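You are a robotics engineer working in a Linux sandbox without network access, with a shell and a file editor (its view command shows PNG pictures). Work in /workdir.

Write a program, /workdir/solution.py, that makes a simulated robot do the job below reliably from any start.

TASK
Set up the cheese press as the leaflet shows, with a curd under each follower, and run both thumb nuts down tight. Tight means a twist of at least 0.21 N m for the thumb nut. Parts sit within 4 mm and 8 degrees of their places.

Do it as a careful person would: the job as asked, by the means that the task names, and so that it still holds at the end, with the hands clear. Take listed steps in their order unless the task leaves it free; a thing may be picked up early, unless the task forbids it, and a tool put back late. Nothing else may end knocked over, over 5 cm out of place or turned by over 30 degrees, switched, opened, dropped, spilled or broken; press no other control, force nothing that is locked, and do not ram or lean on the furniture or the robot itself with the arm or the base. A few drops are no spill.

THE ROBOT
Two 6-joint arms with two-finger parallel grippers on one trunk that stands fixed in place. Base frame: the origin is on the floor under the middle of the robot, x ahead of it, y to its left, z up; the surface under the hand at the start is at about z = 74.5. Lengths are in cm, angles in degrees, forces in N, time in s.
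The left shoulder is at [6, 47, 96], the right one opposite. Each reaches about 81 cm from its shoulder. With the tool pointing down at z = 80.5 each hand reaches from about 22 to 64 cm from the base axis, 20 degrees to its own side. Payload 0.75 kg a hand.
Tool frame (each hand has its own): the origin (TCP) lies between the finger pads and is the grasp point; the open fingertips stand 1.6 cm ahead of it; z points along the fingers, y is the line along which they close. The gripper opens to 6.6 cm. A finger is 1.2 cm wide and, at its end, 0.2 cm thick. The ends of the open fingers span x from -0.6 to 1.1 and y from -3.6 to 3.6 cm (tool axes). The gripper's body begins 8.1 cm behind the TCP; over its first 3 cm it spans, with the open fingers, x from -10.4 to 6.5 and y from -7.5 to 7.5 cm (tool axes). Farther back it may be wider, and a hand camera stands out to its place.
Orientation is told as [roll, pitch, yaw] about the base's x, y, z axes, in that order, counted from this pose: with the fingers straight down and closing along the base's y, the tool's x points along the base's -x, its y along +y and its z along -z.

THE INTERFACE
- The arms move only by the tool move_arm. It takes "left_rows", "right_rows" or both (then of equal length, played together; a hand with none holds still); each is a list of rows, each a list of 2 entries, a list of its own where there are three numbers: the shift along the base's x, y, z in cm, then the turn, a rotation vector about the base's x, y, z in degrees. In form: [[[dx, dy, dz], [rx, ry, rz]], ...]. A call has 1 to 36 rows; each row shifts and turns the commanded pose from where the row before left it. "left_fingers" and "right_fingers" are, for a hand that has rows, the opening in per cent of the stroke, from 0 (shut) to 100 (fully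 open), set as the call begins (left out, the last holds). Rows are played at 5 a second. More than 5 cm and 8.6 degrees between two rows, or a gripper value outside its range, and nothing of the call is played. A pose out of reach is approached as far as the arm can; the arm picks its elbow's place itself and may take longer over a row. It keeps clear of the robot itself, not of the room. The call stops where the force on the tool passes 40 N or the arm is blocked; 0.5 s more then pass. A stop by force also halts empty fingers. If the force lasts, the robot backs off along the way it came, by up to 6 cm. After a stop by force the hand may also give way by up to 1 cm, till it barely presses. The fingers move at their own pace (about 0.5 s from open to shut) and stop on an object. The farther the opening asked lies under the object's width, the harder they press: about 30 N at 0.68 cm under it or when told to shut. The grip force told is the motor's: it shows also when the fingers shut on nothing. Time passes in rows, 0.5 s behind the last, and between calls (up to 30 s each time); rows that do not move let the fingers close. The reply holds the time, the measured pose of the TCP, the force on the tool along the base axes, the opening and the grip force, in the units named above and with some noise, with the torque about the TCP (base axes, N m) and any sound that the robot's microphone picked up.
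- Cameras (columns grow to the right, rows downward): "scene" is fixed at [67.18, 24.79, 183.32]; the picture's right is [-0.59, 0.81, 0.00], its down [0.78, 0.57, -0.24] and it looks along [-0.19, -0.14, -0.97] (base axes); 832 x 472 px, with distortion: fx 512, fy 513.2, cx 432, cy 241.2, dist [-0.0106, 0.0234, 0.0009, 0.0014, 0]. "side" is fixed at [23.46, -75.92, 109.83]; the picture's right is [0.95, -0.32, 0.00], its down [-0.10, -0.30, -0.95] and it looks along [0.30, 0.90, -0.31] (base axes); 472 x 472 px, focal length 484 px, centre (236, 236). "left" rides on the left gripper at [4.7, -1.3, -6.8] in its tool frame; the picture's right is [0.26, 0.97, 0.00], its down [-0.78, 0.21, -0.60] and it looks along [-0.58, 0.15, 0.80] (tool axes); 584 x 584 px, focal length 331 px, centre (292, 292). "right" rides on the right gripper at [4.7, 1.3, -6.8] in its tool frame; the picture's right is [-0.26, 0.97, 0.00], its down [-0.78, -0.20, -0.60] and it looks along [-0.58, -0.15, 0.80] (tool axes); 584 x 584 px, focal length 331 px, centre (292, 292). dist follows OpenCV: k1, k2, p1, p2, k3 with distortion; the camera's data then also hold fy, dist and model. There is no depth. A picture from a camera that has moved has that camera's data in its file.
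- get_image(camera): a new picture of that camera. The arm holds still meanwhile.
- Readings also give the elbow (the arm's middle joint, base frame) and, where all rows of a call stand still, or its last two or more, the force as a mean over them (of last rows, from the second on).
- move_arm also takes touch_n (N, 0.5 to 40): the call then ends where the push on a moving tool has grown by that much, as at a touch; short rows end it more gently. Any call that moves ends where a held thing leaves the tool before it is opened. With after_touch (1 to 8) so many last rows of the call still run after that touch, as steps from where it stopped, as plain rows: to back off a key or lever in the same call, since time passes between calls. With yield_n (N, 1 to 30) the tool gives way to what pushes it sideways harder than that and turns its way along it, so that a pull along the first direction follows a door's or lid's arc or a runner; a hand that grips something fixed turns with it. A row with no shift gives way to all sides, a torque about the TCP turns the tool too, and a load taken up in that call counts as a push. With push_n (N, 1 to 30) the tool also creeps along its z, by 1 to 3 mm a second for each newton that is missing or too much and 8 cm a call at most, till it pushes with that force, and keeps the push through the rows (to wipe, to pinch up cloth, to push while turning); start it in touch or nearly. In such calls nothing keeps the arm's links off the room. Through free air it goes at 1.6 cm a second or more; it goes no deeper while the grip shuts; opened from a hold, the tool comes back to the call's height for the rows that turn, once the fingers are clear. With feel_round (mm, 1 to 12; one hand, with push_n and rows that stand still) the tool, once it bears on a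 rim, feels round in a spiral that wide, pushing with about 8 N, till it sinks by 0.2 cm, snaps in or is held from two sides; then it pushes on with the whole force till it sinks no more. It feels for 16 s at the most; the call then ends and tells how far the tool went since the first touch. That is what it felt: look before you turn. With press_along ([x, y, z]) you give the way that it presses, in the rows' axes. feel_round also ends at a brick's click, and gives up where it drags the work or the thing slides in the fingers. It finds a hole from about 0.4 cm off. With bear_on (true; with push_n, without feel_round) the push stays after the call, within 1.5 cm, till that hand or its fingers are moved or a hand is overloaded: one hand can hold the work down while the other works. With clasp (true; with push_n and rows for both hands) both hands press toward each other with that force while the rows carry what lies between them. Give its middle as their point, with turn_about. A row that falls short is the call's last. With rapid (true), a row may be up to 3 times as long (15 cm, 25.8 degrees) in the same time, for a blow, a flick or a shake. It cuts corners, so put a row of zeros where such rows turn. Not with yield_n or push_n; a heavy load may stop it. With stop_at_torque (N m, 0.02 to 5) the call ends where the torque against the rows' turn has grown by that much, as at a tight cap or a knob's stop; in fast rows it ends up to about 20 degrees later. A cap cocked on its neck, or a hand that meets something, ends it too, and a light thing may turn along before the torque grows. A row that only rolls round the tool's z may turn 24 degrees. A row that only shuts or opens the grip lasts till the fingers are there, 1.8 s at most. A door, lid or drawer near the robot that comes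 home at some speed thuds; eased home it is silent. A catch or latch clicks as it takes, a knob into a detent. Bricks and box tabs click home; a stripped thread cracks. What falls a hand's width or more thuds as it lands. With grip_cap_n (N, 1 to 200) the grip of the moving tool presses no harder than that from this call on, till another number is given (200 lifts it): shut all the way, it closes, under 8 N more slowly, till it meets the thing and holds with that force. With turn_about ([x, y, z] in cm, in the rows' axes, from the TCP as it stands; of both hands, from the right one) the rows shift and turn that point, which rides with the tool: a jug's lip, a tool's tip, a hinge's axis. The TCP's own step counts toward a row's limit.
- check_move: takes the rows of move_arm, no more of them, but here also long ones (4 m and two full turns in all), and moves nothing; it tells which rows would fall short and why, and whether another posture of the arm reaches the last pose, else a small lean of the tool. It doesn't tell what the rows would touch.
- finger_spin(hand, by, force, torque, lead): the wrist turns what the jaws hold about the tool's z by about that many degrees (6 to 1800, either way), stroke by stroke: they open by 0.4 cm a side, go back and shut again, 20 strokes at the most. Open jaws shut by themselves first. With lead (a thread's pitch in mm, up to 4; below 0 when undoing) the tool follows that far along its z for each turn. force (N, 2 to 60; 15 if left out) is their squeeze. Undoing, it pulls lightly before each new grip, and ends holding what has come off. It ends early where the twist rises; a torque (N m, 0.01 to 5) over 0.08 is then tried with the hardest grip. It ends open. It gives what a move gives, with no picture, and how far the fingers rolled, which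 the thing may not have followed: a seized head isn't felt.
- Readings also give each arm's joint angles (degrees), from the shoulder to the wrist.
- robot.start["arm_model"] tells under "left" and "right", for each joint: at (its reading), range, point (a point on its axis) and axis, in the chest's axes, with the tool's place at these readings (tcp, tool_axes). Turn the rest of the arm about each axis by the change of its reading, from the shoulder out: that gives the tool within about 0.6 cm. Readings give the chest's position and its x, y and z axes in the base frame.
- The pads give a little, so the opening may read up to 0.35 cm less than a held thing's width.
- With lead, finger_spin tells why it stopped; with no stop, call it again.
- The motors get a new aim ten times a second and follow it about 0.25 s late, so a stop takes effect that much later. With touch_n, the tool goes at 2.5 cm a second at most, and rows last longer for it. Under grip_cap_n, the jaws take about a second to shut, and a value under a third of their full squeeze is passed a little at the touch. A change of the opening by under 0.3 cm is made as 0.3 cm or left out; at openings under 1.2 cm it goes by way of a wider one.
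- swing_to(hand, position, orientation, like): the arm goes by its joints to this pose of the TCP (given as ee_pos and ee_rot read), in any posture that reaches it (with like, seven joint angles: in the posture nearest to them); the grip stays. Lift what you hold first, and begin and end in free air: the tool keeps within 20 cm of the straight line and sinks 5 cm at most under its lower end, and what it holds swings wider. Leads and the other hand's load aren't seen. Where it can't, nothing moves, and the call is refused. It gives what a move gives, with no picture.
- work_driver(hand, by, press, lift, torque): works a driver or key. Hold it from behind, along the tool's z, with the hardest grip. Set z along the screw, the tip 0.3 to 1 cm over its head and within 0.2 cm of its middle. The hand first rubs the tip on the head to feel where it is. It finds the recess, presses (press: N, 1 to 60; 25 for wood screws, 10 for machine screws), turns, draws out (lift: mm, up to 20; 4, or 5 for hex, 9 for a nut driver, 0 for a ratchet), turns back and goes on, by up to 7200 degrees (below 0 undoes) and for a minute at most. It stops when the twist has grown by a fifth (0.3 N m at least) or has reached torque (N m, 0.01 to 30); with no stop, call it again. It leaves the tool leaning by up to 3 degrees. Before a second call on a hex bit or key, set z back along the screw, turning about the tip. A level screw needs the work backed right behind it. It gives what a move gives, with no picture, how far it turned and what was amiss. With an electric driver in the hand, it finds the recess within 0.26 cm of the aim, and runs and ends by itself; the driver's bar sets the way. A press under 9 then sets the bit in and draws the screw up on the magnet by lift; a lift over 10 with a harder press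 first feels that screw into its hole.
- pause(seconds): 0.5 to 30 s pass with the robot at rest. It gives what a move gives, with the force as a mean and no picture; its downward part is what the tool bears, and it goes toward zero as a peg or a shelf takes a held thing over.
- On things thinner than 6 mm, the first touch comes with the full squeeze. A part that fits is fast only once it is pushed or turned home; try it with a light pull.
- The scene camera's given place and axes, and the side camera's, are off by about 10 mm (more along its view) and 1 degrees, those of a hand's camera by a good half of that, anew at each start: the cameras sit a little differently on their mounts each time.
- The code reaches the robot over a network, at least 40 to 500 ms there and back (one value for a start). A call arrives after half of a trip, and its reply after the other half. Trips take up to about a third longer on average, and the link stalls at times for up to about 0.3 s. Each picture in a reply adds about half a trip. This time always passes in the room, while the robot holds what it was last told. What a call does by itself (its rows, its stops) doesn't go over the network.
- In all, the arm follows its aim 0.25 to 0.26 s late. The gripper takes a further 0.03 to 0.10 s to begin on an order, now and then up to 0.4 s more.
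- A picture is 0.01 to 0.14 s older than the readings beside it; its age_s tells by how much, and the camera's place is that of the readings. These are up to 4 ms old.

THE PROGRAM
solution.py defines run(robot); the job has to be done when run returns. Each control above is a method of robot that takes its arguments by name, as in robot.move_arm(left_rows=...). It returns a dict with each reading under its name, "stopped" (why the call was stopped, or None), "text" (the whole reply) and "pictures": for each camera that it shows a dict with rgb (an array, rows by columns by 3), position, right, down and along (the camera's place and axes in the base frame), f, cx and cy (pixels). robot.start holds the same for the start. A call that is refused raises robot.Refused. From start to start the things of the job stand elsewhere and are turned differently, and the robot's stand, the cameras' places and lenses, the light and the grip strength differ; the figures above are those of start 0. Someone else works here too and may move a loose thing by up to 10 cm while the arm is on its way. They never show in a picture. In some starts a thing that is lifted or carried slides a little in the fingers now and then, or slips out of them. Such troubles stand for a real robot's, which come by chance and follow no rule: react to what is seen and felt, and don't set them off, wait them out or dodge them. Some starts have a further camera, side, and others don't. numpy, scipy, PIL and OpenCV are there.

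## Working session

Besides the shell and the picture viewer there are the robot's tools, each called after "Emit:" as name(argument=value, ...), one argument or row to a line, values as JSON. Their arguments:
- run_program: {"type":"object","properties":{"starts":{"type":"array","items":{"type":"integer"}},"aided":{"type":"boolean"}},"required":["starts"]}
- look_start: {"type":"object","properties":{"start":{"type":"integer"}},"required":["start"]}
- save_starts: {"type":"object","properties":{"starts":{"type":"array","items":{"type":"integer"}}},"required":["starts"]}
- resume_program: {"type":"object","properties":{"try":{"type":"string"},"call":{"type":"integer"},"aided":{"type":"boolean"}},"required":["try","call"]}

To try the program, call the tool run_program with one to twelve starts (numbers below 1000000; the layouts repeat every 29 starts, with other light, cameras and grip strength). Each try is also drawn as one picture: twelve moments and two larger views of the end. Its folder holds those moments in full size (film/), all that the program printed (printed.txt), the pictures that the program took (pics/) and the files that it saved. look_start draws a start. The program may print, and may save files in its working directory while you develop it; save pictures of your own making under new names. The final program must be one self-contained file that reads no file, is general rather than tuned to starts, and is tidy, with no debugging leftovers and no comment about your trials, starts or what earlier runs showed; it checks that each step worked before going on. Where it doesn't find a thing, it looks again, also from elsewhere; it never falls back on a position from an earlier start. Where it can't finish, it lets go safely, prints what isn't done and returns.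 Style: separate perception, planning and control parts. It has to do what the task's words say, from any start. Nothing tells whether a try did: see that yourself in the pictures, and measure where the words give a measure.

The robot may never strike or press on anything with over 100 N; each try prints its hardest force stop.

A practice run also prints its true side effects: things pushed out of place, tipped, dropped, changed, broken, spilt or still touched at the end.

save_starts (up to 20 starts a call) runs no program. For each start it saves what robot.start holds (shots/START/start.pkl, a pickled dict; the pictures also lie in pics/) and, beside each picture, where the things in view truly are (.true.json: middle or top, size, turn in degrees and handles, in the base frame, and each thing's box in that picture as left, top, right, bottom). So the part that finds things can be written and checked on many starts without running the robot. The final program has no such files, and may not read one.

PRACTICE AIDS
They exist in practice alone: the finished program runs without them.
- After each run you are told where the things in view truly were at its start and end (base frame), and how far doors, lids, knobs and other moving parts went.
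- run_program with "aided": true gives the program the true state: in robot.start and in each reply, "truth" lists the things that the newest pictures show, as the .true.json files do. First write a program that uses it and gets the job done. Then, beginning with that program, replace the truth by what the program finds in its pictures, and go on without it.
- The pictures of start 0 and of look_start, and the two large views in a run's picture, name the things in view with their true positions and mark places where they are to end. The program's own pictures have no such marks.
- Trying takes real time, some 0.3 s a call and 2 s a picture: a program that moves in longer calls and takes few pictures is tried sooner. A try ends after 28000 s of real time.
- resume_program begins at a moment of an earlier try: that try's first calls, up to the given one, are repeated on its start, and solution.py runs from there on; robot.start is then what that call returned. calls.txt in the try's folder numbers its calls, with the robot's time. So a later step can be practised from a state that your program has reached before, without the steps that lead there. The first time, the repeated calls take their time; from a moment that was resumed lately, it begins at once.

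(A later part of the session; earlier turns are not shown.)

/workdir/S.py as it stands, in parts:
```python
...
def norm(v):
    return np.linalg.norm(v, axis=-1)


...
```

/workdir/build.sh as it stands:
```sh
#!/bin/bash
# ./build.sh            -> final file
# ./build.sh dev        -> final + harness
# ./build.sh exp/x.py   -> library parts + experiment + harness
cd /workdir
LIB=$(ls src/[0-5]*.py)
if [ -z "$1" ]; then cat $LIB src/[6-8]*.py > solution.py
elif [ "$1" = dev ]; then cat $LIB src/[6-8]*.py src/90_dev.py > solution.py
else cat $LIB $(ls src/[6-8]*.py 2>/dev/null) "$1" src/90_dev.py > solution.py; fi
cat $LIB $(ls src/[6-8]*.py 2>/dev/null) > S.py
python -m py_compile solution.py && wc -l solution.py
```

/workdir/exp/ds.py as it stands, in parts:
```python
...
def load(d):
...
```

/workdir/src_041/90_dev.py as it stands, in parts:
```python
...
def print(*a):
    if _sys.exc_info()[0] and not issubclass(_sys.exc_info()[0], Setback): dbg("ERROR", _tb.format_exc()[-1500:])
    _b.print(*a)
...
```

View /workdir/v/a.png

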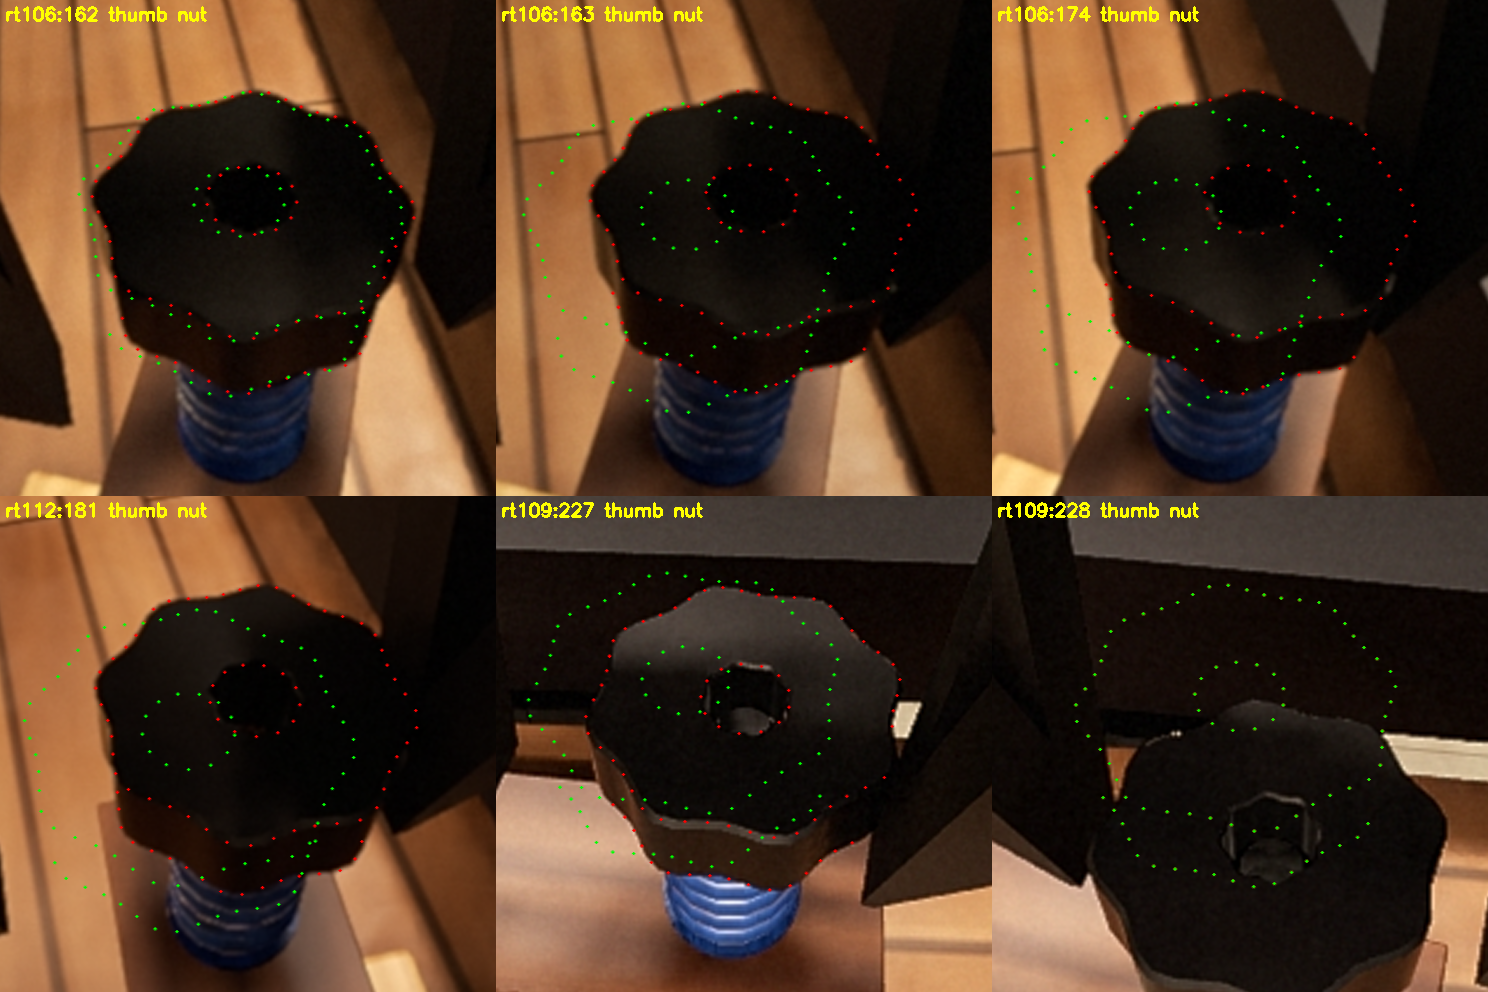

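```bash
cd /workdir; export OMP_NUM_THREADS=1; cat > exp/q6.py <<'E'
import pickle,sys,numpy as np
np.set_printoptions(precision=2,suppress=True,linewidth=200)
r,h,a,b=sys.argv[1],sys.argv[2],int(sys.argv[3]),int(sys.argv[4])
st,log=pickle.load(open('/workdir/runs/%s/log.pkl'%r,'rb'))
for i in range(a,b+1):
    n,k,o=log[i-1]
    if n=='get_image': print(i,'img',[(t['centre'],t['yaw']) for t in o.get('truth') or [] if 'nut' in t['name']]); continue
    rows=np.array(k.get(h+'_rows',[[[0]*3]*2]))
    print(i,n[:5],len(rows),'turn %.0f'%np.linalg.norm(rows[:,1].sum(0)),'f',round(k.get(h+'_fingers',-1)),k.get('grip_cap_n',''),'pos',o[h+'_ee_pos'],'w',o[h+'_width'],'F',o[h+'_contact_force'],'j6',o[h+'_joint angles'][-1])
E
python exp/q6.py 041_start106 right 440 455;  python exp/q6.py 041_start112 right 562 576
```

```text
440 move_ 6 turn 1 f -1  pos [28.54, -7.99, 94.59] w 4.36 F [-1.6, -3.4, -2.2] j6 -80.5
441 move_ 8 turn 0 f -1  pos [28.58, -7.94, 93.05] w 4.36 F [0.6, -0.7, 0.6] j6 -80.0
442 move_ 3 turn 45 f 67 200 pos [28.57, -7.95, 93.04] w 4.36 F [0.6, 0.1, 0.6] j6 -124.3
443 move_ 13 turn 270 f 0 12 pos [28.35, -7.95, 92.81] w 3.0 F [-0.3, -0.8, -0.4] j6 143.7
444 move_ 1 turn 0 f 67 200 pos [28.36, -7.94, 92.82] w 4.4 F [-1.1, -2.6, -1.0] j6 144.7
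445 img [([28.9, -8.8, 92.3], 98.0), ([36.3, 9.1, 92.4], -60.0)]
446 move_ 13 turn 270 f 67 200 pos [28.46, -8.01, 92.84] w 4.4 F [-0.3, -0.6, -1.2] j6 -124.3
447 move_ 13 turn 270 f 0 12 pos [28.3, -7.92, 92.73] w 3.0 F [-1.4, -2.6, -0.3] j6 143.6
448 move_ 1 turn 0 f 67 200 pos [28.4, -7.94, 92.75] w 4.41 F [-1.9, -1.8, -3.5] j6 144.7
449 img [([28.3, -8.9, 92.2], -169.0), ([36.2, 8.8, 92.4], -62.0)]
450 move_ 4 turn 2 f -1  pos [27.6, -8.09, 92.77] w 4.37 F [0.5, 3.0, -5.0] j6 144.8
451 move_ 13 turn 270 f 67 200 pos [27.77, -8.08, 92.79] w 4.4 F [0.9, 1.3, -1.2] j6 -124.9
452 move_ 13 turn 270 f 0 12 pos [28.59, -8.71, 92.75] w 0.0 F [0.2, -4.6, -2.1] j6 77.6
453 move_ 1 turn 0 f 67 200 pos [28.43, -8.63, 92.81] w 4.37 F [-0.7, -2.5, -1.2] j6 77.7
454 swing 1 turn 0 f -1  pos [28.47, -8.68, 92.82] w 4.37 F [-1.7, -1.5, -2.9] j6 77.6
455 img [([26.3, -10.0, 92.2], -129.0), ([35.4, 7.1, 92.4], -66.0)]
562 move_ 7 turn 0 f -1  pos [29.52, -4.14, 95.68] w 6.6 F [4.4, 7.3, 2.9] j6 -73.2
563 img [([29.8, 15.7, 91.7], -30.0), ([29.4, -3.7, 92.4], 179.0)]
564 move_ 1 turn 0 f 67 200 pos [29.5, -4.13, 95.66] w 4.4 F [-1.5, -0.4, 0.2] j6 -73.2
565 move_ 6 turn 1 f -1  pos [29.57, -4.06, 94.38] w 4.4 F [-2.5, -4.8, -0.4] j6 -72.6
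566 move_ 8 turn 0 f -1  pos [29.49, -3.91, 92.78] w 4.4 F [-0.3, -1.7, 0.0] j6 -73.0
567 move_ 3 turn 45 f 67 200 pos [29.45, -3.9, 92.77] w 4.4 F [-1.2, -0.9, -0.4] j6 -117.1
568 move_ 13 turn 270 f 0 12 pos [29.31, -4.0, 92.67] w 2.99 F [-3.6, -5.0, -0.2] j6 151.1
569 move_ 1 turn 0 f 67 200 pos [29.38, -4.1, 92.6] w 4.4 F [-2.4, -4.9, -4.2] j6 151.2
570 img [([29.7, 15.6, 91.7], -33.0), ([28.6, -3.8, 92.3], -91.0)]
571 move_ 4 turn 3 f -1  pos [28.62, -4.14, 92.64] w 4.39 F [-5.2, -5.8, -9.2] j6 151.2
572 move_ 13 turn 270 f 67 200 pos [28.69, -4.11, 92.65] w 4.45 F [3.1, 7.0, 2.0] j6 -118.0
573 move_ 13 turn 270 f 0 12 pos [28.98, -4.74, 92.58] w 2.81 F [-1.0, -0.5, -0.3] j6 71.9
574 move_ 1 turn 0 f 67 200 pos [28.97, -4.72, 92.55] w 4.4 F [-0.9, -1.9, -1.0] j6 71.0
575 swing 1 turn 0 f -1  pos [28.97, -4.72, 92.55] w 4.4 F [1.2, 2.1, 0.7] j6 71.0
576 img [([29.7, 14.8, 91.7], -36.0), ([27.5, -4.5, 92.3], -112.0)]
```

```bash
cd /workdir; cat > /tmp/probe.py <<'E'
import numpy as np
from scipy.spatial.transform import Rotation
MODE="@MODE@"
def run(robot):
    S=[[0,0,0],[0,0,0]]; last=[robot.start]
    def show(tag,o):
        last[0]=o; p=robot.get_image(camera="right")
        print(tag,o["right_ee_pos"],o["right_width"],o["right_contact_force"],o["right_joint angles"][-1],[(t["centre"],t["yaw"]) for t in p["truth"] if "nut" in t["name"]][:1])
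    def ax(): return Rotation.from_euler("xyz",last[0]["right_ee_rot"],degrees=True).as_matrix()@[0,0,-1]
    def roll(a): 
        n=int(abs(a)/23)+1; show("roll %d"%a,robot.move_arm(right_rows=[[[0,0,0],(ax()*a/n).tolist()]]*n))
    def f(w,cap=200): show("fingers %.1f"%w,robot.move_arm(right_rows=[S],right_fingers=w/6.6*100,grip_cap_n=cap))
    def mv(d): show("move %s"%d,robot.move_arm(right_rows=[[(np.array(d)/3).tolist(),[0,0,0]]]*3))
    show("start",robot.move_arm(right_rows=[S]))
    exec(MODE)
E
sed 's/@MODE@/f(5.0);f(5.6);f(4.4);roll(-10);roll(-20);roll(-60);roll(-90)/' /tmp/probe.py > solution.py
```

```text
(no output)
```

Emit:
resume_program(
  try="041_start106",
  call=449,
  aided=true,
)

```text
start 106: the program ran to its end; ended at 891 s after 16 calls; force stops 0; side effects: cp nut1 is still touched; picture: runs/042_start106/film.png
truly, at the start (base frame, cm): cheese press base middle [44.7, -0.4, 83.3], turned 6.0 degrees; whey pan middle [64.3, 35.6, 76.3], turned 156.0 degrees; cheese mold middle [57.8, 49.9, 78.0], turned -147.0 degrees; cheese curd middle [55.0, -15.5, 77.5], turned -89.0 degrees; follower middle [41.3, -13.8, 77.7], turned -77.0 degrees; cheese mold middle [47.6, 37.2, 78.5], turned -38.0 degrees; cheese curd middle [55.2, -24.4, 77.5], turned -89.0 degrees; follower middle [42.2, -22.4, 77.7], turned -38.0 degrees; press bar middle [63.5, -23.7, 77.1], turned -89.0 degrees; press spring middle [54.8, 22.8, 77.0], turned 88.0 degrees; press spring middle [44.5, 27.6, 77.0], turned -87.0 degrees; thumb nut middle [54.4, -30.7, 76.3], turned 113.0 degrees; thumb nut middle [38.6, -34.0, 75.8], turned -125.0 degrees; second cheese press parts board middle [53.2, -24.0, 75.4], turned -89.0 degrees; first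 cheese press parts board middle [53.2, 33.8, 75.6], turned -88.0 degrees
truly, at the end (base frame, cm): cheese press base middle [32.9, -0.2, 83.3], turned 70.0 degrees; whey pan middle [32.8, -0.2, 77.8], turned 70.0 degrees; cheese mold middle [34.1, 3.2, 80.4], turned 162.0 degrees; cheese curd middle [33.9, 3.1, 79.8], turned -130.0 degrees; follower middle [34.1, 3.2, 84.0], turned -136.0 degrees; cheese mold middle [31.6, -3.8, 80.4], turned -137.0 degrees; cheese curd middle [31.4, -3.8, 79.8], turned 75.0 degrees; follower middle [31.6, -3.8, 84.0], turned -56.0 degrees; press bar middle [33.0, -0.2, 87.1], turned -110.0 degrees; press spring middle [36.2, 8.8, 89.4], turned 61.0 degrees; press spring middle [29.6, -9.3, 89.4], turned 152.0 degrees; thumb nut middle [29.7, -9.3, 92.3], turned 10.0 degrees; thumb nut middle [36.2, 8.9, 92.4], turned -57.0 degrees; second cheese press parts board middle [53.2, -24.0, 75.4], turned -89.0 degrees; first cheese press parts board middle [53.2, 33.8, 75.6], turned -88.0 degrees
start [28.39, -7.92, 92.76] 4.42 [-1.8, -2.1, -4.2] 144.7 [([28.3, -8.9, 92.2], -169.0)]
fingers 5.0 [28.44, -7.93, 92.76] 5.0 [-2.5, -2.5, -5.5] 144.7 [([28.1, -8.9, 92.2], -169.0)]
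fingers 5.6 [28.47, -7.94, 92.75] 5.59 [-0.7, -2.4, -4.5] 144.7 [([27.8, -8.9, 92.2], -168.0)]
fingers 4.4 [28.41, -7.94, 92.74] 4.42 [-2.5, -2.9, -4.3] 144.6 [([28.3, -9.1, 92.2], -173.0)]
roll -10 [28.37, -7.91, 92.74] 4.37 [-3.4, -3.0, -6.1] 135.3 [([28.3, -9.1, 92.2], -163.0)]
roll -20 [28.35, -7.91, 92.73] 4.33 [-5.2, -8.3, -10.3] 115.0 [([28.5, -9.3, 92.2], -143.0)]
roll -60 [28.23, -8.29, 92.83] 4.49 [-8.7, -13.3, -4.6] 54.2 [([29.8, -9.9, 92.4], -112.0)]
roll -90 [28.52, -8.26, 92.94] 4.39 [-7.5, -12.9, -5.8] -37.0 [([29.7, -9.3, 92.3], 10.0)]
```

```bash
cd /workdir; sed 's/@MODE@/f(0,12);f(4.4);f(0,200);f(4.4);mv([0,0,0.7]);mv([0,0,0.7]);mv([0,0,0.7]);mv([0,0,1]);f(5.4);mv([0,0,1]);mv([0,0,2])/' /tmp/probe.py > solution.py
```

```text
(no output)
```

Emit:
resume_program(
  try="041_start106",
  call=449,
  aided=true,
)

```text
start 106: the program ran to its end; ended at 897 s after 24 calls; force stops 0; side effects: none; picture: runs/043_start106/film.png
truly, at the start (base frame, cm): cheese press base middle [44.7, -0.4, 83.3], turned 6.0 degrees; whey pan middle [64.3, 35.6, 76.3], turned 156.0 degrees; cheese mold middle [57.8, 49.9, 78.0], turned -147.0 degrees; cheese curd middle [55.0, -15.5, 77.5], turned -89.0 degrees; follower middle [41.3, -13.8, 77.7], turned -77.0 degrees; cheese mold middle [47.6, 37.2, 78.5], turned -38.0 degrees; cheese curd middle [55.2, -24.4, 77.5], turned -89.0 degrees; follower middle [42.2, -22.4, 77.7], turned -38.0 degrees; press bar middle [63.5, -23.7, 77.1], turned -89.0 degrees; press spring middle [54.8, 22.8, 77.0], turned 88.0 degrees; press spring middle [44.5, 27.6, 77.0], turned -87.0 degrees; thumb nut middle [54.4, -30.7, 76.3], turned 113.0 degrees; thumb nut middle [38.6, -34.0, 75.8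], turned -125.0 degrees; second cheese press parts board middle [53.2, -24.0, 75.4], turned -89.0 degrees; first cheese press parts board middle [53.2, 33.8, 75.6], turned -88.0 degrees
truly, at the end (base frame, cm): cheese press base middle [32.3, -0.7, 83.3], turned 67.0 degrees; whey pan middle [32.3, -0.7, 77.8], turned 68.0 degrees; cheese mold middle [33.6, 2.6, 80.4], turned 159.0 degrees; follower middle [33.7, 2.6, 84.0], turned -139.0 degrees; cheese mold middle [30.9, -4.2, 80.4], turned -139.0 degrees; follower middle [30.9, -4.2, 84.0], turned -58.0 degrees; press bar middle [32.4, -0.6, 87.1], turned -113.0 degrees; press spring middle [36.0, 8.2, 89.4], turned 58.0 degrees; press spring middle [28.5, -9.6, 89.4], turned 149.0 degrees; thumb nut middle [28.5, -9.6, 92.2], turned 169.0 degrees; thumb nut middle [36.0, 8.3, 92.4], turned -61.0 degrees; first cheese press parts board middle [53.2, 33.8, 75.6], turned -88.0 degrees; second cheese press parts board middle [53.2, -24.0, 75.4], turned -89.0 degrees
start [28.39, -7.93, 92.75] 4.42 [-1.6, -1.9, -3.3] 144.7 [([28.3, -8.9, 92.2], -169.0)]
fingers 0.0 [28.32, -7.98, 92.74] 2.97 [-5.1, -6.5, -0.2] 144.8 [([28.9, -9.3, 92.2], 179.0)]
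fingers 4.4 [28.37, -7.99, 92.74] 4.38 [-5.7, -8.0, -7.9] 144.8 [([28.3, -9.3, 92.2], 180.0)]
fingers 0.0 [28.27, -8.0, 92.73] 2.92 [-1.3, -0.1, -0.4] 144.8 [([28.9, -9.6, 92.2], 167.0)]
fingers 4.4 [28.38, -7.95, 92.74] 4.41 [0.9, 0.6, -0.4] 144.8 [([28.5, -9.6, 92.2], 169.0)]
move [0, 0, 0.7] [28.4, -7.95, 93.08] 4.41 [-2.2, -4.8, -3.7] 144.8 [([28.5, -9.6, 92.2], 169.0)]
move [0, 0, 0.7] [28.34, -8.02, 93.37] 4.41 [-1.3, -2.3, -4.4] 144.8 [([28.5, -9.6, 92.2], 169.0)]
move [0, 0, 0.7] [28.39, -8.0, 93.9] 4.41 [-1.7, -1.1, -6.0] 144.8 [([28.5, -9.6, 92.2], 169.0)]
move [0, 0, 1] [28.4, -7.99, 94.57] 4.41 [-0.2, 0.0, -6.0] 144.8 [([28.5, -9.6, 92.2], 169.0)]
fingers 5.4 [28.4, -7.97, 94.73] 5.41 [1.1, 3.3, -4.7] 144.7 [([28.5, -9.6, 92.2], 169.0)]
move [0, 0, 1] [28.42, -7.94, 95.55] 5.41 [-0.3, 0.3, -5.8] 144.7 [([28.5, -9.6, 92.2], 169.0)]
move [0, 0, 2] [28.47, -7.9, 97.65] 5.41 [1.0, 0.0, -5.9] 144.7 [([28.5, -9.6, 92.2], 169.0)]
```

```bash
cd /workdir && export OMP_NUM_THREADS=1 && diff -rq src src_041; ./build.sh && python exp/lint.py solution.py; wc -l solution.py src/*; cat /tmp/probe.py
```

```text
2355 solution.py
longest 146
  2355 solution.py
   170 src/00_geometry.py
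   273 src/10_shapes.py
   217 src/20_calibration.py
   148 src/25_fit.py
   275 src/30_search.py
   452 src/40_planning.py
   116 src/45_base.py
   191 src/50_control.py
   383 src/60_skills.py
   130 src/70_job.py
   114 src/90_dev.py
  4824 total
import numpy as np
from scipy.spatial.transform import Rotation
MODE="@MODE@"
def run(robot):
    S=[[0,0,0],[0,0,0]]; last=[robot.start]
    def show(tag,o):
        last[0]=o; p=robot.get_image(camera="right")
        print(tag,o["right_ee_pos"],o["right_width"],o["right_contact_force"],o["right_joint angles"][-1],[(t["centre"],t["yaw"]) for t in p["truth"] if "nut" in t["name"]][:1])
    def ax(): return Rotation.from_euler("xyz",last[0]["right_ee_rot"],degrees=True).as_matrix()@[0,0,-1]
    def roll(a): 
        n=int(abs(a)/23)+1; show("roll %d"%a,robot.move_arm(right_rows=[[[0,0,0],(ax()*a/n).tolist()]]*n))
    def f(w,cap=200): show("fingers %.1f"%w,robot.move_arm(right_rows=[S],right_fingers=w/6.6*100,grip_cap_n=cap))
    def mv(d): show("move %s"%d,robot.move_arm(right_rows=[[(np.array(d)/3).tolist(),[0,0,0]]]*3))
    show("start",robot.move_arm(right_rows=[S]))
    exec(MODE)
```

```bash
cd /workdir && cat src/60_skills.py
```

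```text
class Worker:
    """Carries out plans with the rig, checks them by eye and keeps the scene up to date."""

    def __init__(self, rig, scene, press):
        self.rig, self.scene, self.press = rig, scene, press
        self.base_heights = {}

    def arm_of(self, eye):
        return self.rig.arms[self.rig.eyes.index(eye)]

    def surroundings(self, arm, *but):
        """All that may be in an arm's way or in its camera's: the things and the other hand."""
        hands = [Thing(GRIPPER, other.tool) for other in self.rig.arms if other is not arm]
        return Scene(self.scene.table, self.scene.without(*but).things + hands)

    def travel(self, arm, goal, **options):
        load = arm.hold.local(arm.load.shape.skin[::len(arm.load.shape.skin) // 150 + 1]) if arm.load else ()
        route = plan_route(self.surroundings(arm, arm.load), arm.eye, arm.told, arm.eye.told_joints(goal), arm.opening, load)
        self.rig.play({arm: arm.through(route, 2.6 if arm.load else 3.6)}, **options)

    def park(self, arm):
        rest = rest_pose(arm.kinematics)
        if norm(arm.tool.p - rest.p) > 4:
            self.travel(arm, rest)

    def sight(self, arm, thing, views, guess, need, fixed=False):
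        """The pose in which an arm's views show a thing."""
        kind = SQUEEZED_CURD if thing is arm.load and thing.kind is CURD else thing.kind
        pose = refit(kind, guess, views, self.surroundings(arm, thing, arm.load).things, need, fixed)
        if not pose:
            raise Setback(f"the {kind.name} is not {'in the fingers' if thing is arm.load else 'where it was'}")
        return pose

    def measure(self, arm, thing, views, doubt=0.6, need=SEEN, fixed=False):
        thing.pose = self.sight(arm, thing, views, Guess.resting(thing, doubt), need, fixed)

    def measure_base(self, arm, views, doubt=0.6, need=GLIMPSED):
        """Measures the base anew. Each arm has it at a slightly different height, and starts from its own."""
        press, base = self.press, self.press.base
        press.move_to(Pose([*base.pose.p[:2], self.base_heights.get(arm, base.pose.p[2])], base.pose.R))
        press.move_to(self.sight(arm, base, views, Guess.resting(base, doubt), need))
        self.base_heights[arm] = base.pose.p[2]

    def measure_load(self, arm, view):
        """Sees how the load lies in the fingers."""
        arm.load.pose = self.sight(arm, arm.load, [view], Guess.held(arm.load, arm.tool), FELT)
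        arm.hold = arm.load.pose.inverse() @ arm.tool
        view.held = [Thing(arm.load.kind, arm.load.pose)]

    def measure_seat(self, arm, seat, views, doubt=0.6):
        if seat.host:
            self.measure_base(arm, views, doubt)
        if seat.host and seat.host.host:
            self.measure(arm, seat.host.part, views, doubt, GLIMPSED, fixed=True)

    def measure_nut(self, arm, nut, views):
        """Measures a nut that has been turned: it sinks, may lag behind the fingers and may drag the press a little."""
        guess = Guess(nut.pose, (0.4, 0.45, 0.15), (1, 1, 12), NUT.shape.middle, arm.tool.R)
        seen = self.sight(arm, nut, views, guess, GLIMPSED, fixed=True)
        self.press.drag(nut.pose.p, seen.p)
        nut.pose = seen

    def reach(self, take):
        """Brings the open fingers round a thing, looking at it twice on the way."""
        arm, grip, planned = self.arm_of(take.eye), take.grip, take.tool
        self.rig.fingers([arm], Hand.OPEN)
        self.travel(arm, take.tool.backed(LOOK_BACK))
        views = [self.rig.look(arm)]
        if take.thing in self.press.parts():
            self.measure_base(arm, views)
        self.measure(arm, take.thing, views)
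        if span(planned, take.tool) > 2 or norm(planned.p - take.tool.p) > 0.8:
            raise Surprise(f"the {take.thing.kind.name} has been moved")
        self.rig.move(arm, take.tool.backed(3.0))
        views.append(self.rig.look(arm))
        self.measure(arm, take.thing, views, 0.3)
        self.sight(arm, take.thing, views[1:], Guess.resting(take.thing, 0.3), GLIMPSED, fixed=True)
        self.rig.fingers([arm], grip.opening)
        tips = np.array([(Hand.PAD_X, end * grip.width / 2, Hand.TIP) for end in ENDS])
        self.rig.move(arm, take.tool.backed(1.6), 1.0)
        self.rig.settle(arm, take.tool.backed(1.6), tips, 0.15)
        self.rig.move(arm, take.tool.shifted(-0.05 * Z), 0.6, free=False)
        for _ in range(3):
            if norm(arm.tool(tips) - take.tool(tips)).max() > 0.25:
                self.rig.play({arm: [arm.told + arm.nudge(take.tool, tips)]}, free=False)
        off = take.tool.local(arm.tool(tips)) - tips
        if norm(off[:, :2]).max() > 0.5 or not -0.5 < off[:, 2].mean() < 0.9:
            raise Surprise(f"the fingers do not get round the {take.thing.kind.name}")

    def clench(self, arms, kind):
        grip = GRIPS[kind]
        self.rig.fingers(arms, 0, grip.force)
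        for _ in range(3):
            if not grip.give and all(self.grips(arm, kind) and arm.opening < grip.width + 0.1 for arm in arms):
                break
            self.rig.call("pause", seconds=0.5)
        if not all(self.grips(arm, kind) for arm in arms):
            raise Setback(f"the fingers have missed the {kind.name}")

    @staticmethod
    def grips(arm, kind):
        """Whether the fingers stand as they do on a part of this kind."""
        return any(grip.fits(arm.opening) for grip in grips_for(kind))

    def pick(self, take):
        """Takes a thing up and returns the take as it has turned out. A bar that leans may roll onto its edge in the fingers."""
        arm, thing = self.arm_of(take.eye), take.thing
        self.reach(take)
        self.clench([arm], thing.kind)
        thing.pose = thing.pose @ take.turn
        if thing.kind is BAR and BAR_BY_FACES.fits(arm.opening):
            across = arm.tool.R[:, 1] * np.sign(arm.tool.R[:, 1] @ thing.pose.axis)
            thing.pose = thing.pose.turned(rotation_vector(swing(thing.pose.axis, across)), thing.middle)
        off_centre = arm.tool.local(thing.pose(take.hold(take.grip.pad)))[1]
        arm.load, arm.hold = thing, thing.pose.inverse() @ arm.tool.shifted(off_centre * arm.tool.R[:, 1])
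        self.lift_clear(arm)
        self.measure_load(arm, self.rig.look(arm))
        return Take(0, arm.eye, thing, Pose(), arm.hold, take.risk)

    def lift(self, arm, height):
        goal = arm.tool.shifted(height * Z)
        for _ in range(3):
            if goal.p[2] - arm.tool.p[2] > 0.6:
                self.rig.move(arm, goal, 0.8)

    def lift_clear(self, arm):
        """Lifts the load straight up, till it is out of whatever it stands on or in."""
        for _ in range(4):
            self.lift(arm, 2.2)
            if min(map(arm.load.gap, self.scene.without(arm.load).things)) > 0.4:
                break

    def put(self, carry):
        """Brings the load into its seat, lets it go and sees where it has come to rest."""
        arm, seat, thing = self.arm_of(carry.take.eye), carry.seat, carry.take.thing

        def tool(height):
            return (seat.pose @ carry.turn).shifted(Z * height) @ arm.hold

        self.travel(arm, tool(seat.entry + HOVER))
        if seat.host:
            self.thread(arm, seat, tool, seat.release(carry.turn, arm.hold))
        if seat.host and thing.kind is NUT:
            seat.run = min(Arm.ROLL_END - arm.told[5], 270)
            self.rig.roll(arm, seat.run, 0)
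        else:
            self.lower(arm, tool, seat.release(carry.turn, arm.hold))
        if seat.host and thing.kind is PAN:
            self.jiggle(arm, seat.pose)
        rest = seat.pose if carry.turn in BAR_TIPPED else seat.pose @ carry.turn
        if not seat.host:
            rest = rest.shifted((thing.middle - (seat.pose @ carry.turn)(thing.shape.middle)) * (1, 1, 0))
        thing.pose = Pose(rest.p, thing.pose.R if seat.host and thing.kind is NUT else rest.R)
        self.let_go([arm], carry.take.grip)
        self.rig.move(arm, arm.tool.backed(LOOK_BACK), 1.3)
        self.rig.fingers([arm], Hand.OPEN)
        views = [self.rig.look(arm)]
        self.measure_seat(arm, seat, views, 0.4)
        self.measure(arm, thing, views)

    def put_aside(self, thing):
        """Takes a thing out of the way, to a free spot."""
        takes = find_takes(self.scene, self.rig.eyes, thing)
        if not takes:
            raise Setback(f"a {thing.kind.name} lies in the way and cannot be taken")
        take = min(takes, key=lambda take: take.cost)
        self.clear_way_for(take.eye)
        self.put(plan_set_down(self.scene, self.pick(take)))

    def lower(self, arm, tool, height):
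        """Brings the load down to a height above its seat; tool gives the tool's pose for such a height."""
        for _ in range(3):
            above = arm.tool.p[2] - tool(height).p[2]
            if above > 0.35:
                self.rig.move(arm, tool(height - 0.1), 0.7, free=False)
            elif height > 0 and above < -0.25:
                self.rig.press(arm, above - 0.1)

    def jiggle(self, arm, place):
        """Works the load to and fro and toward the hand, so that no side of it stays up on the edge of its place."""
        along, across = place.R[:, 0], place.R[:, 1] * np.sign(place.local(arm.tool.p)[1])
        shifts = (0.2 * across, 0.2 * across + 0.35 * along, 0.2 * across - 0.35 * along, 0.45 * across, 0 * across)
        stations = [arm.eye.told_joints(arm.tool.shifted(shift - 0.15 * Z)) for shift in shifts]
        self.rig.play({arm: [q for q in stations for _ in range(3)]}, free=False)

    def thread(self, arm, seat, tool, release):
        """Gets the load started in the mouth of its seat; tool gives the tool's pose for a height above the seat."""
        def enters(beyond):
            self.rig.press(arm, arm.tool.p[2] - tool(seat.entry - depth).p[2] + beyond)
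            return is_in()

        def is_in():
            return arm.tool.p[2] < tool(seat.entry - 0.7 * depth + 0.18).p[2]

        depth = min(seat.entry - release, 1.2)
        for aside in (0, 0, 0.12, -0.12):
            self.aim(arm, seat, tool, aside)
            if enters(0.3):
                return
            if enters(0.8):
                self.measure_load(arm, self.rig.look(arm))
                if is_in() and norm((arm.load.middle - seat.pose.p)[:2]) < 0.7:
                    return
            self.lift(arm, tool(seat.entry + HOVER).p[2] - arm.tool.p[2])
        raise Setback(f"the {seat.kind.name} does not go into its place")

    def aim(self, arm, seat, tool, aside):
        """Brings the load from its hover to just above the mouth of its seat, aside along the line of sight.

        The bar hides the rods from the camera, so it is first held beside them.
        """
        views, stations = [], [(HOVER, 0, 0.6), (0.9, 0, 0.3)]
        beside = -4.5 * np.sign(arm.eye.mount.p[1]) * unit(arm.tool.R[:, 1] * (1, 1, 0))
        if seat.kind is BAR and np.isfinite(strain(arm.eye, arm.tool.shifted(beside))):
            stations.insert(0, (HOVER, beside, 0.6))
        for height, shift, doubt in stations:
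            goal = tool(seat.entry + height).shifted(shift)
            if span(arm.tool, goal) > 1:
                self.rig.move(arm, goal, 1.0)
            views.append(self.rig.look(arm))
            self.measure_load(arm, views[-1])
            self.measure_seat(arm, seat, views, doubt)
        ends = ENDS if seat.kind.period == OBLONG else (0,)
        mouth = arm.hold.local([X * end * 0.82 * seat.kind.shape.radius for end in ends])
        goal = tool(seat.entry).shifted(aside * unit((arm.tool.p - views[-1].camera.p) * (1, 1, 0)))
        above = arm.eye.tool(arm.eye.told_joints(goal) - 0.45 * Arm.SHOULDER)
        self.rig.move(arm, above, 1.0)
        self.rig.settle(arm, above, mouth, 0.05)

    def let_go(self, arms, grip):
        for arm in arms:
            arm.load = None
        self.rig.fingers(arms, max(grip.width, *(arm.opening for arm in arms)) + RELEASE)

    def tighten(self, seat):
        """Runs a nut down onto its spring, stroke by stroke, and returns the twist that it then bears."""
        nut = seat.part
        nut.pose = level_pose(nut.pose.p, nut.pose.yaw)
        take = plan_turning(self.rig.eyes, nut)
        arm = self.clear_way_for(take.eye)
        self.reach(take)
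        resists = seat.run > NUT_RUN - 250
        for _ in range(24):
            twist = self.twist_home(arm, nut) if resists else 0
            if twist > TIGHT:
                break
            resists = self.stroke(arm, seat)
            self.follow_nut(arm, nut, take.hold)
        self.rig.move(arm, arm.tool.backed(LOOK_BACK), 1.3)
        self.rig.fingers([arm], Hand.OPEN)
        views = [self.rig.look(arm)]
        self.measure_base(arm, views, 1.0)
        self.measure_nut(arm, nut, views)
        if twist <= TIGHT or nut.pose.p[2] > seat.pose.p[2] - NUT_TRAVEL + 0.4:
            raise Setback("the thumb nut does not run down")
        return twist

    def stroke(self, arm, seat):
        """Turns a nut with a grip that can slip, slowly near the end of its run, and tells whether it has resisted."""
        nut, opening = seat.part, GRIPS[NUT].opening
        most, pace = (270, 23.5) if seat.run < NUT_RUN - 550 else (135, 4)
        self.rig.roll(arm, -45 * max(0, np.ceil((arm.told[5] + most - Arm.ROLL_END) / 45)), opening)
        start = arm.told[5]
        self.rig.roll(arm, most, 0, 12, pace, stop_at_torque=0.1)
        stopped = self.rig.reply["stopped"]
        if not stopped and not self.grips(arm, NUT):
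            raise Setback("the fingers have missed the thumb nut")
        self.rig.fingers([arm], opening)
        nut.pose, seat.run = screwed(nut.pose, arm.told[5] - start), seat.run + arm.told[5] - start
        if stopped:
            self.rig.anchor(arm)
        return bool(stopped)

    def follow_nut(self, arm, nut, hold):
        """Keeps the open fingers round a nut that is being turned."""
        self.measure_nut(arm, nut, [self.rig.look(arm)])
        goal = Pose(nut.pose.p + hold.p, swing(arm.tool.axis, -Z) @ arm.tool.R)
        for _ in range(2):
            if norm(goal.p - arm.tool.p) > 0.2:
                self.rig.play({arm: [arm.told + arm.nudge(goal, np.zeros((1, 3)))]}, free=False)

    def twist_home(self, arm, nut):
        """Turns a nut on in small steps with the hardest grip. Returns the greatest twist beyond the wrist's friction."""
        opening = GRIPS[NUT].opening
        self.rig.roll(arm, -45 * (arm.told[5] > Arm.ROLL_END - 70) - 3, opening)
        friction, twist, greatest, start = max(self.rig.roll(arm, 3, opening), 0.04), 0, 0, arm.told[5]
        while greatest < 1.5 * TIGHT and arm.kinematics.joints(arm.command)[5] < start + 40:
            twist = self.rig.roll(arm, np.clip(8 * (1.7 * TIGHT - twist), 0.7, 2), 0) - friction
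            greatest = max(greatest, twist)
        self.rig.fingers([arm], opening)
        nut.pose = screwed(nut.pose, arm.told[5] - start)
        return greatest if greatest > 1.25 * TIGHT else 0

    def clear_way_for(self, eye):
        """Parks the other arm and returns the one with this eye."""
        for arm in self.rig.arms:
            if arm.eye is not eye:
                self.park(arm)
        return self.arm_of(eye)

    def withdraw(self, arm):
        """Opens a hand that stands among the things, and backs it out or raises it."""
        def hemmed_in():
            return self.surroundings(arm).clearance(arm.tool(Hand.points(arm.opening)[0])).min() < 2.5

        if hemmed_in():
            self.rig.fingers([arm], arm.opening + RELEASE)
        for _ in range(4):
            goals = [goal for goal in (arm.tool.backed(3), arm.tool.shifted(3 * Z)) if np.isfinite(strain(arm.eye, goal))]
            if goals and hemmed_in():
                self.rig.move(arm, goals[0], 1.0, free=False)

    def let_down(self, arm):
        """Lowers a load where it is, onto whatever is under it, and lets it go."""
        points = np.vstack([arm.load.pose(arm.load.shape.skin), arm.tool(Hand.points(arm.opening)[0])])
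        around = self.surroundings(arm, arm.load)
        fall = next(fall for fall in itertools.count(0, 0.3) if around.clearance(points - fall * Z).min() < 0.3)
        try:
            self.rig.move(arm, arm.tool.shifted(-fall * Z), 1.0, free=False)
        finally:
            self.let_go([arm], grip_at(arm.load.kind, arm.hold))

    def free_hands(self, anywhere=False):
        """Gets the hands out of the work, and sets down what they still hold: at a free spot, or anywhere."""
        for arm in self.rig.arms:
            if arm.load and anywhere:
                self.let_down(arm)
            elif arm.load and self.grips(arm, arm.load.kind):
                self.lift_clear(arm)
                self.put(plan_set_down(self.scene, Take(0, arm.eye, arm.load, Pose(), arm.hold, 0)))
            self.scene.things, arm.load = self.scene.without(arm.load).things, None
            self.withdraw(arm)
        for arm in self.rig.arms:
            self.park(arm)
        self.rig.fingers(self.rig.arms, Hand.OPEN)

    def pull_base(self, take, pull):
        """Slides the base over the table by one collar."""
        arm, base = self.clear_way_for(take.eye), self.press.base
        self.reach(take)
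        self.clench([arm], BASE)
        start, rod = arm.tool, base.pose(take.turn(ROD_X * X))
        try:
            self.rig.move(arm, start.shifted(pull), 0.7, free=False)
        finally:
            self.press.drag(rod, rod + arm.tool.p - start.p)
            self.let_go([arm], GRIPS[BASE])
        self.leave_base([arm])
        self.park(arm)

    def move_base(self):
        """Lifts the base by its collars with both hands to where both can work on it."""
        base, arms = self.press.base, self.rig.arms
        goal, lift, holds = plan_base_move(self.scene, self.rig.eyes, base)
        for arm, hold in zip(arms, holds):
            self.reach(Take(0, arm.eye, base, Pose(), hold, 0))
        self.clench(arms, BASE)
        start = level_pose(base.pose.p, base.pose.yaw)
        holds = [start.inverse() @ arm.tool for arm in arms]

        def follow(poses, free=True):
            self.rig.play({arm: [arm.eye.told_joints(pose @ hold) for pose in poses] for arm, hold in zip(arms, holds)}, free)

        try:
            for rows in (6, 2):
                follow([start.shifted(Z * lift * (1 - (rows - 2) / 4 * (1 - share))) for share in eased(rows)])
            follow(base_way(start, goal, lift, int(span(start, goal) / 1.4) + 8)[1:])
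        finally:
            now = (arms[0].tool @ holds[0].inverse()).toward(arms[1].tool @ holds[1].inverse(), 0.5)
            base.pose = level_pose([*now.p[:2], start.p[2]], now.yaw)
            follow([base.pose.shifted(Z * (lift - (lift + 0.5) * share)) for share in eased(2 * lift)
                    if lift - (lift + 0.5) * share < now.p[2] - start.p[2]] or [base.pose], free=False)
            self.let_go(arms, GRIPS[BASE])
        self.leave_base(arms)

    def leave_base(self, arms):
        """Backs hands away from the base, and sees where it now stands."""
        self.rig.play({arm: arm.line(arm.tool.backed(LOOK_BACK), 1.3) for arm in arms})
        self.rig.fingers(arms, Hand.OPEN)
        for arm in arms:
            self.measure_base(arm, [self.rig.look(arm)], 1.0, SEEN)
```

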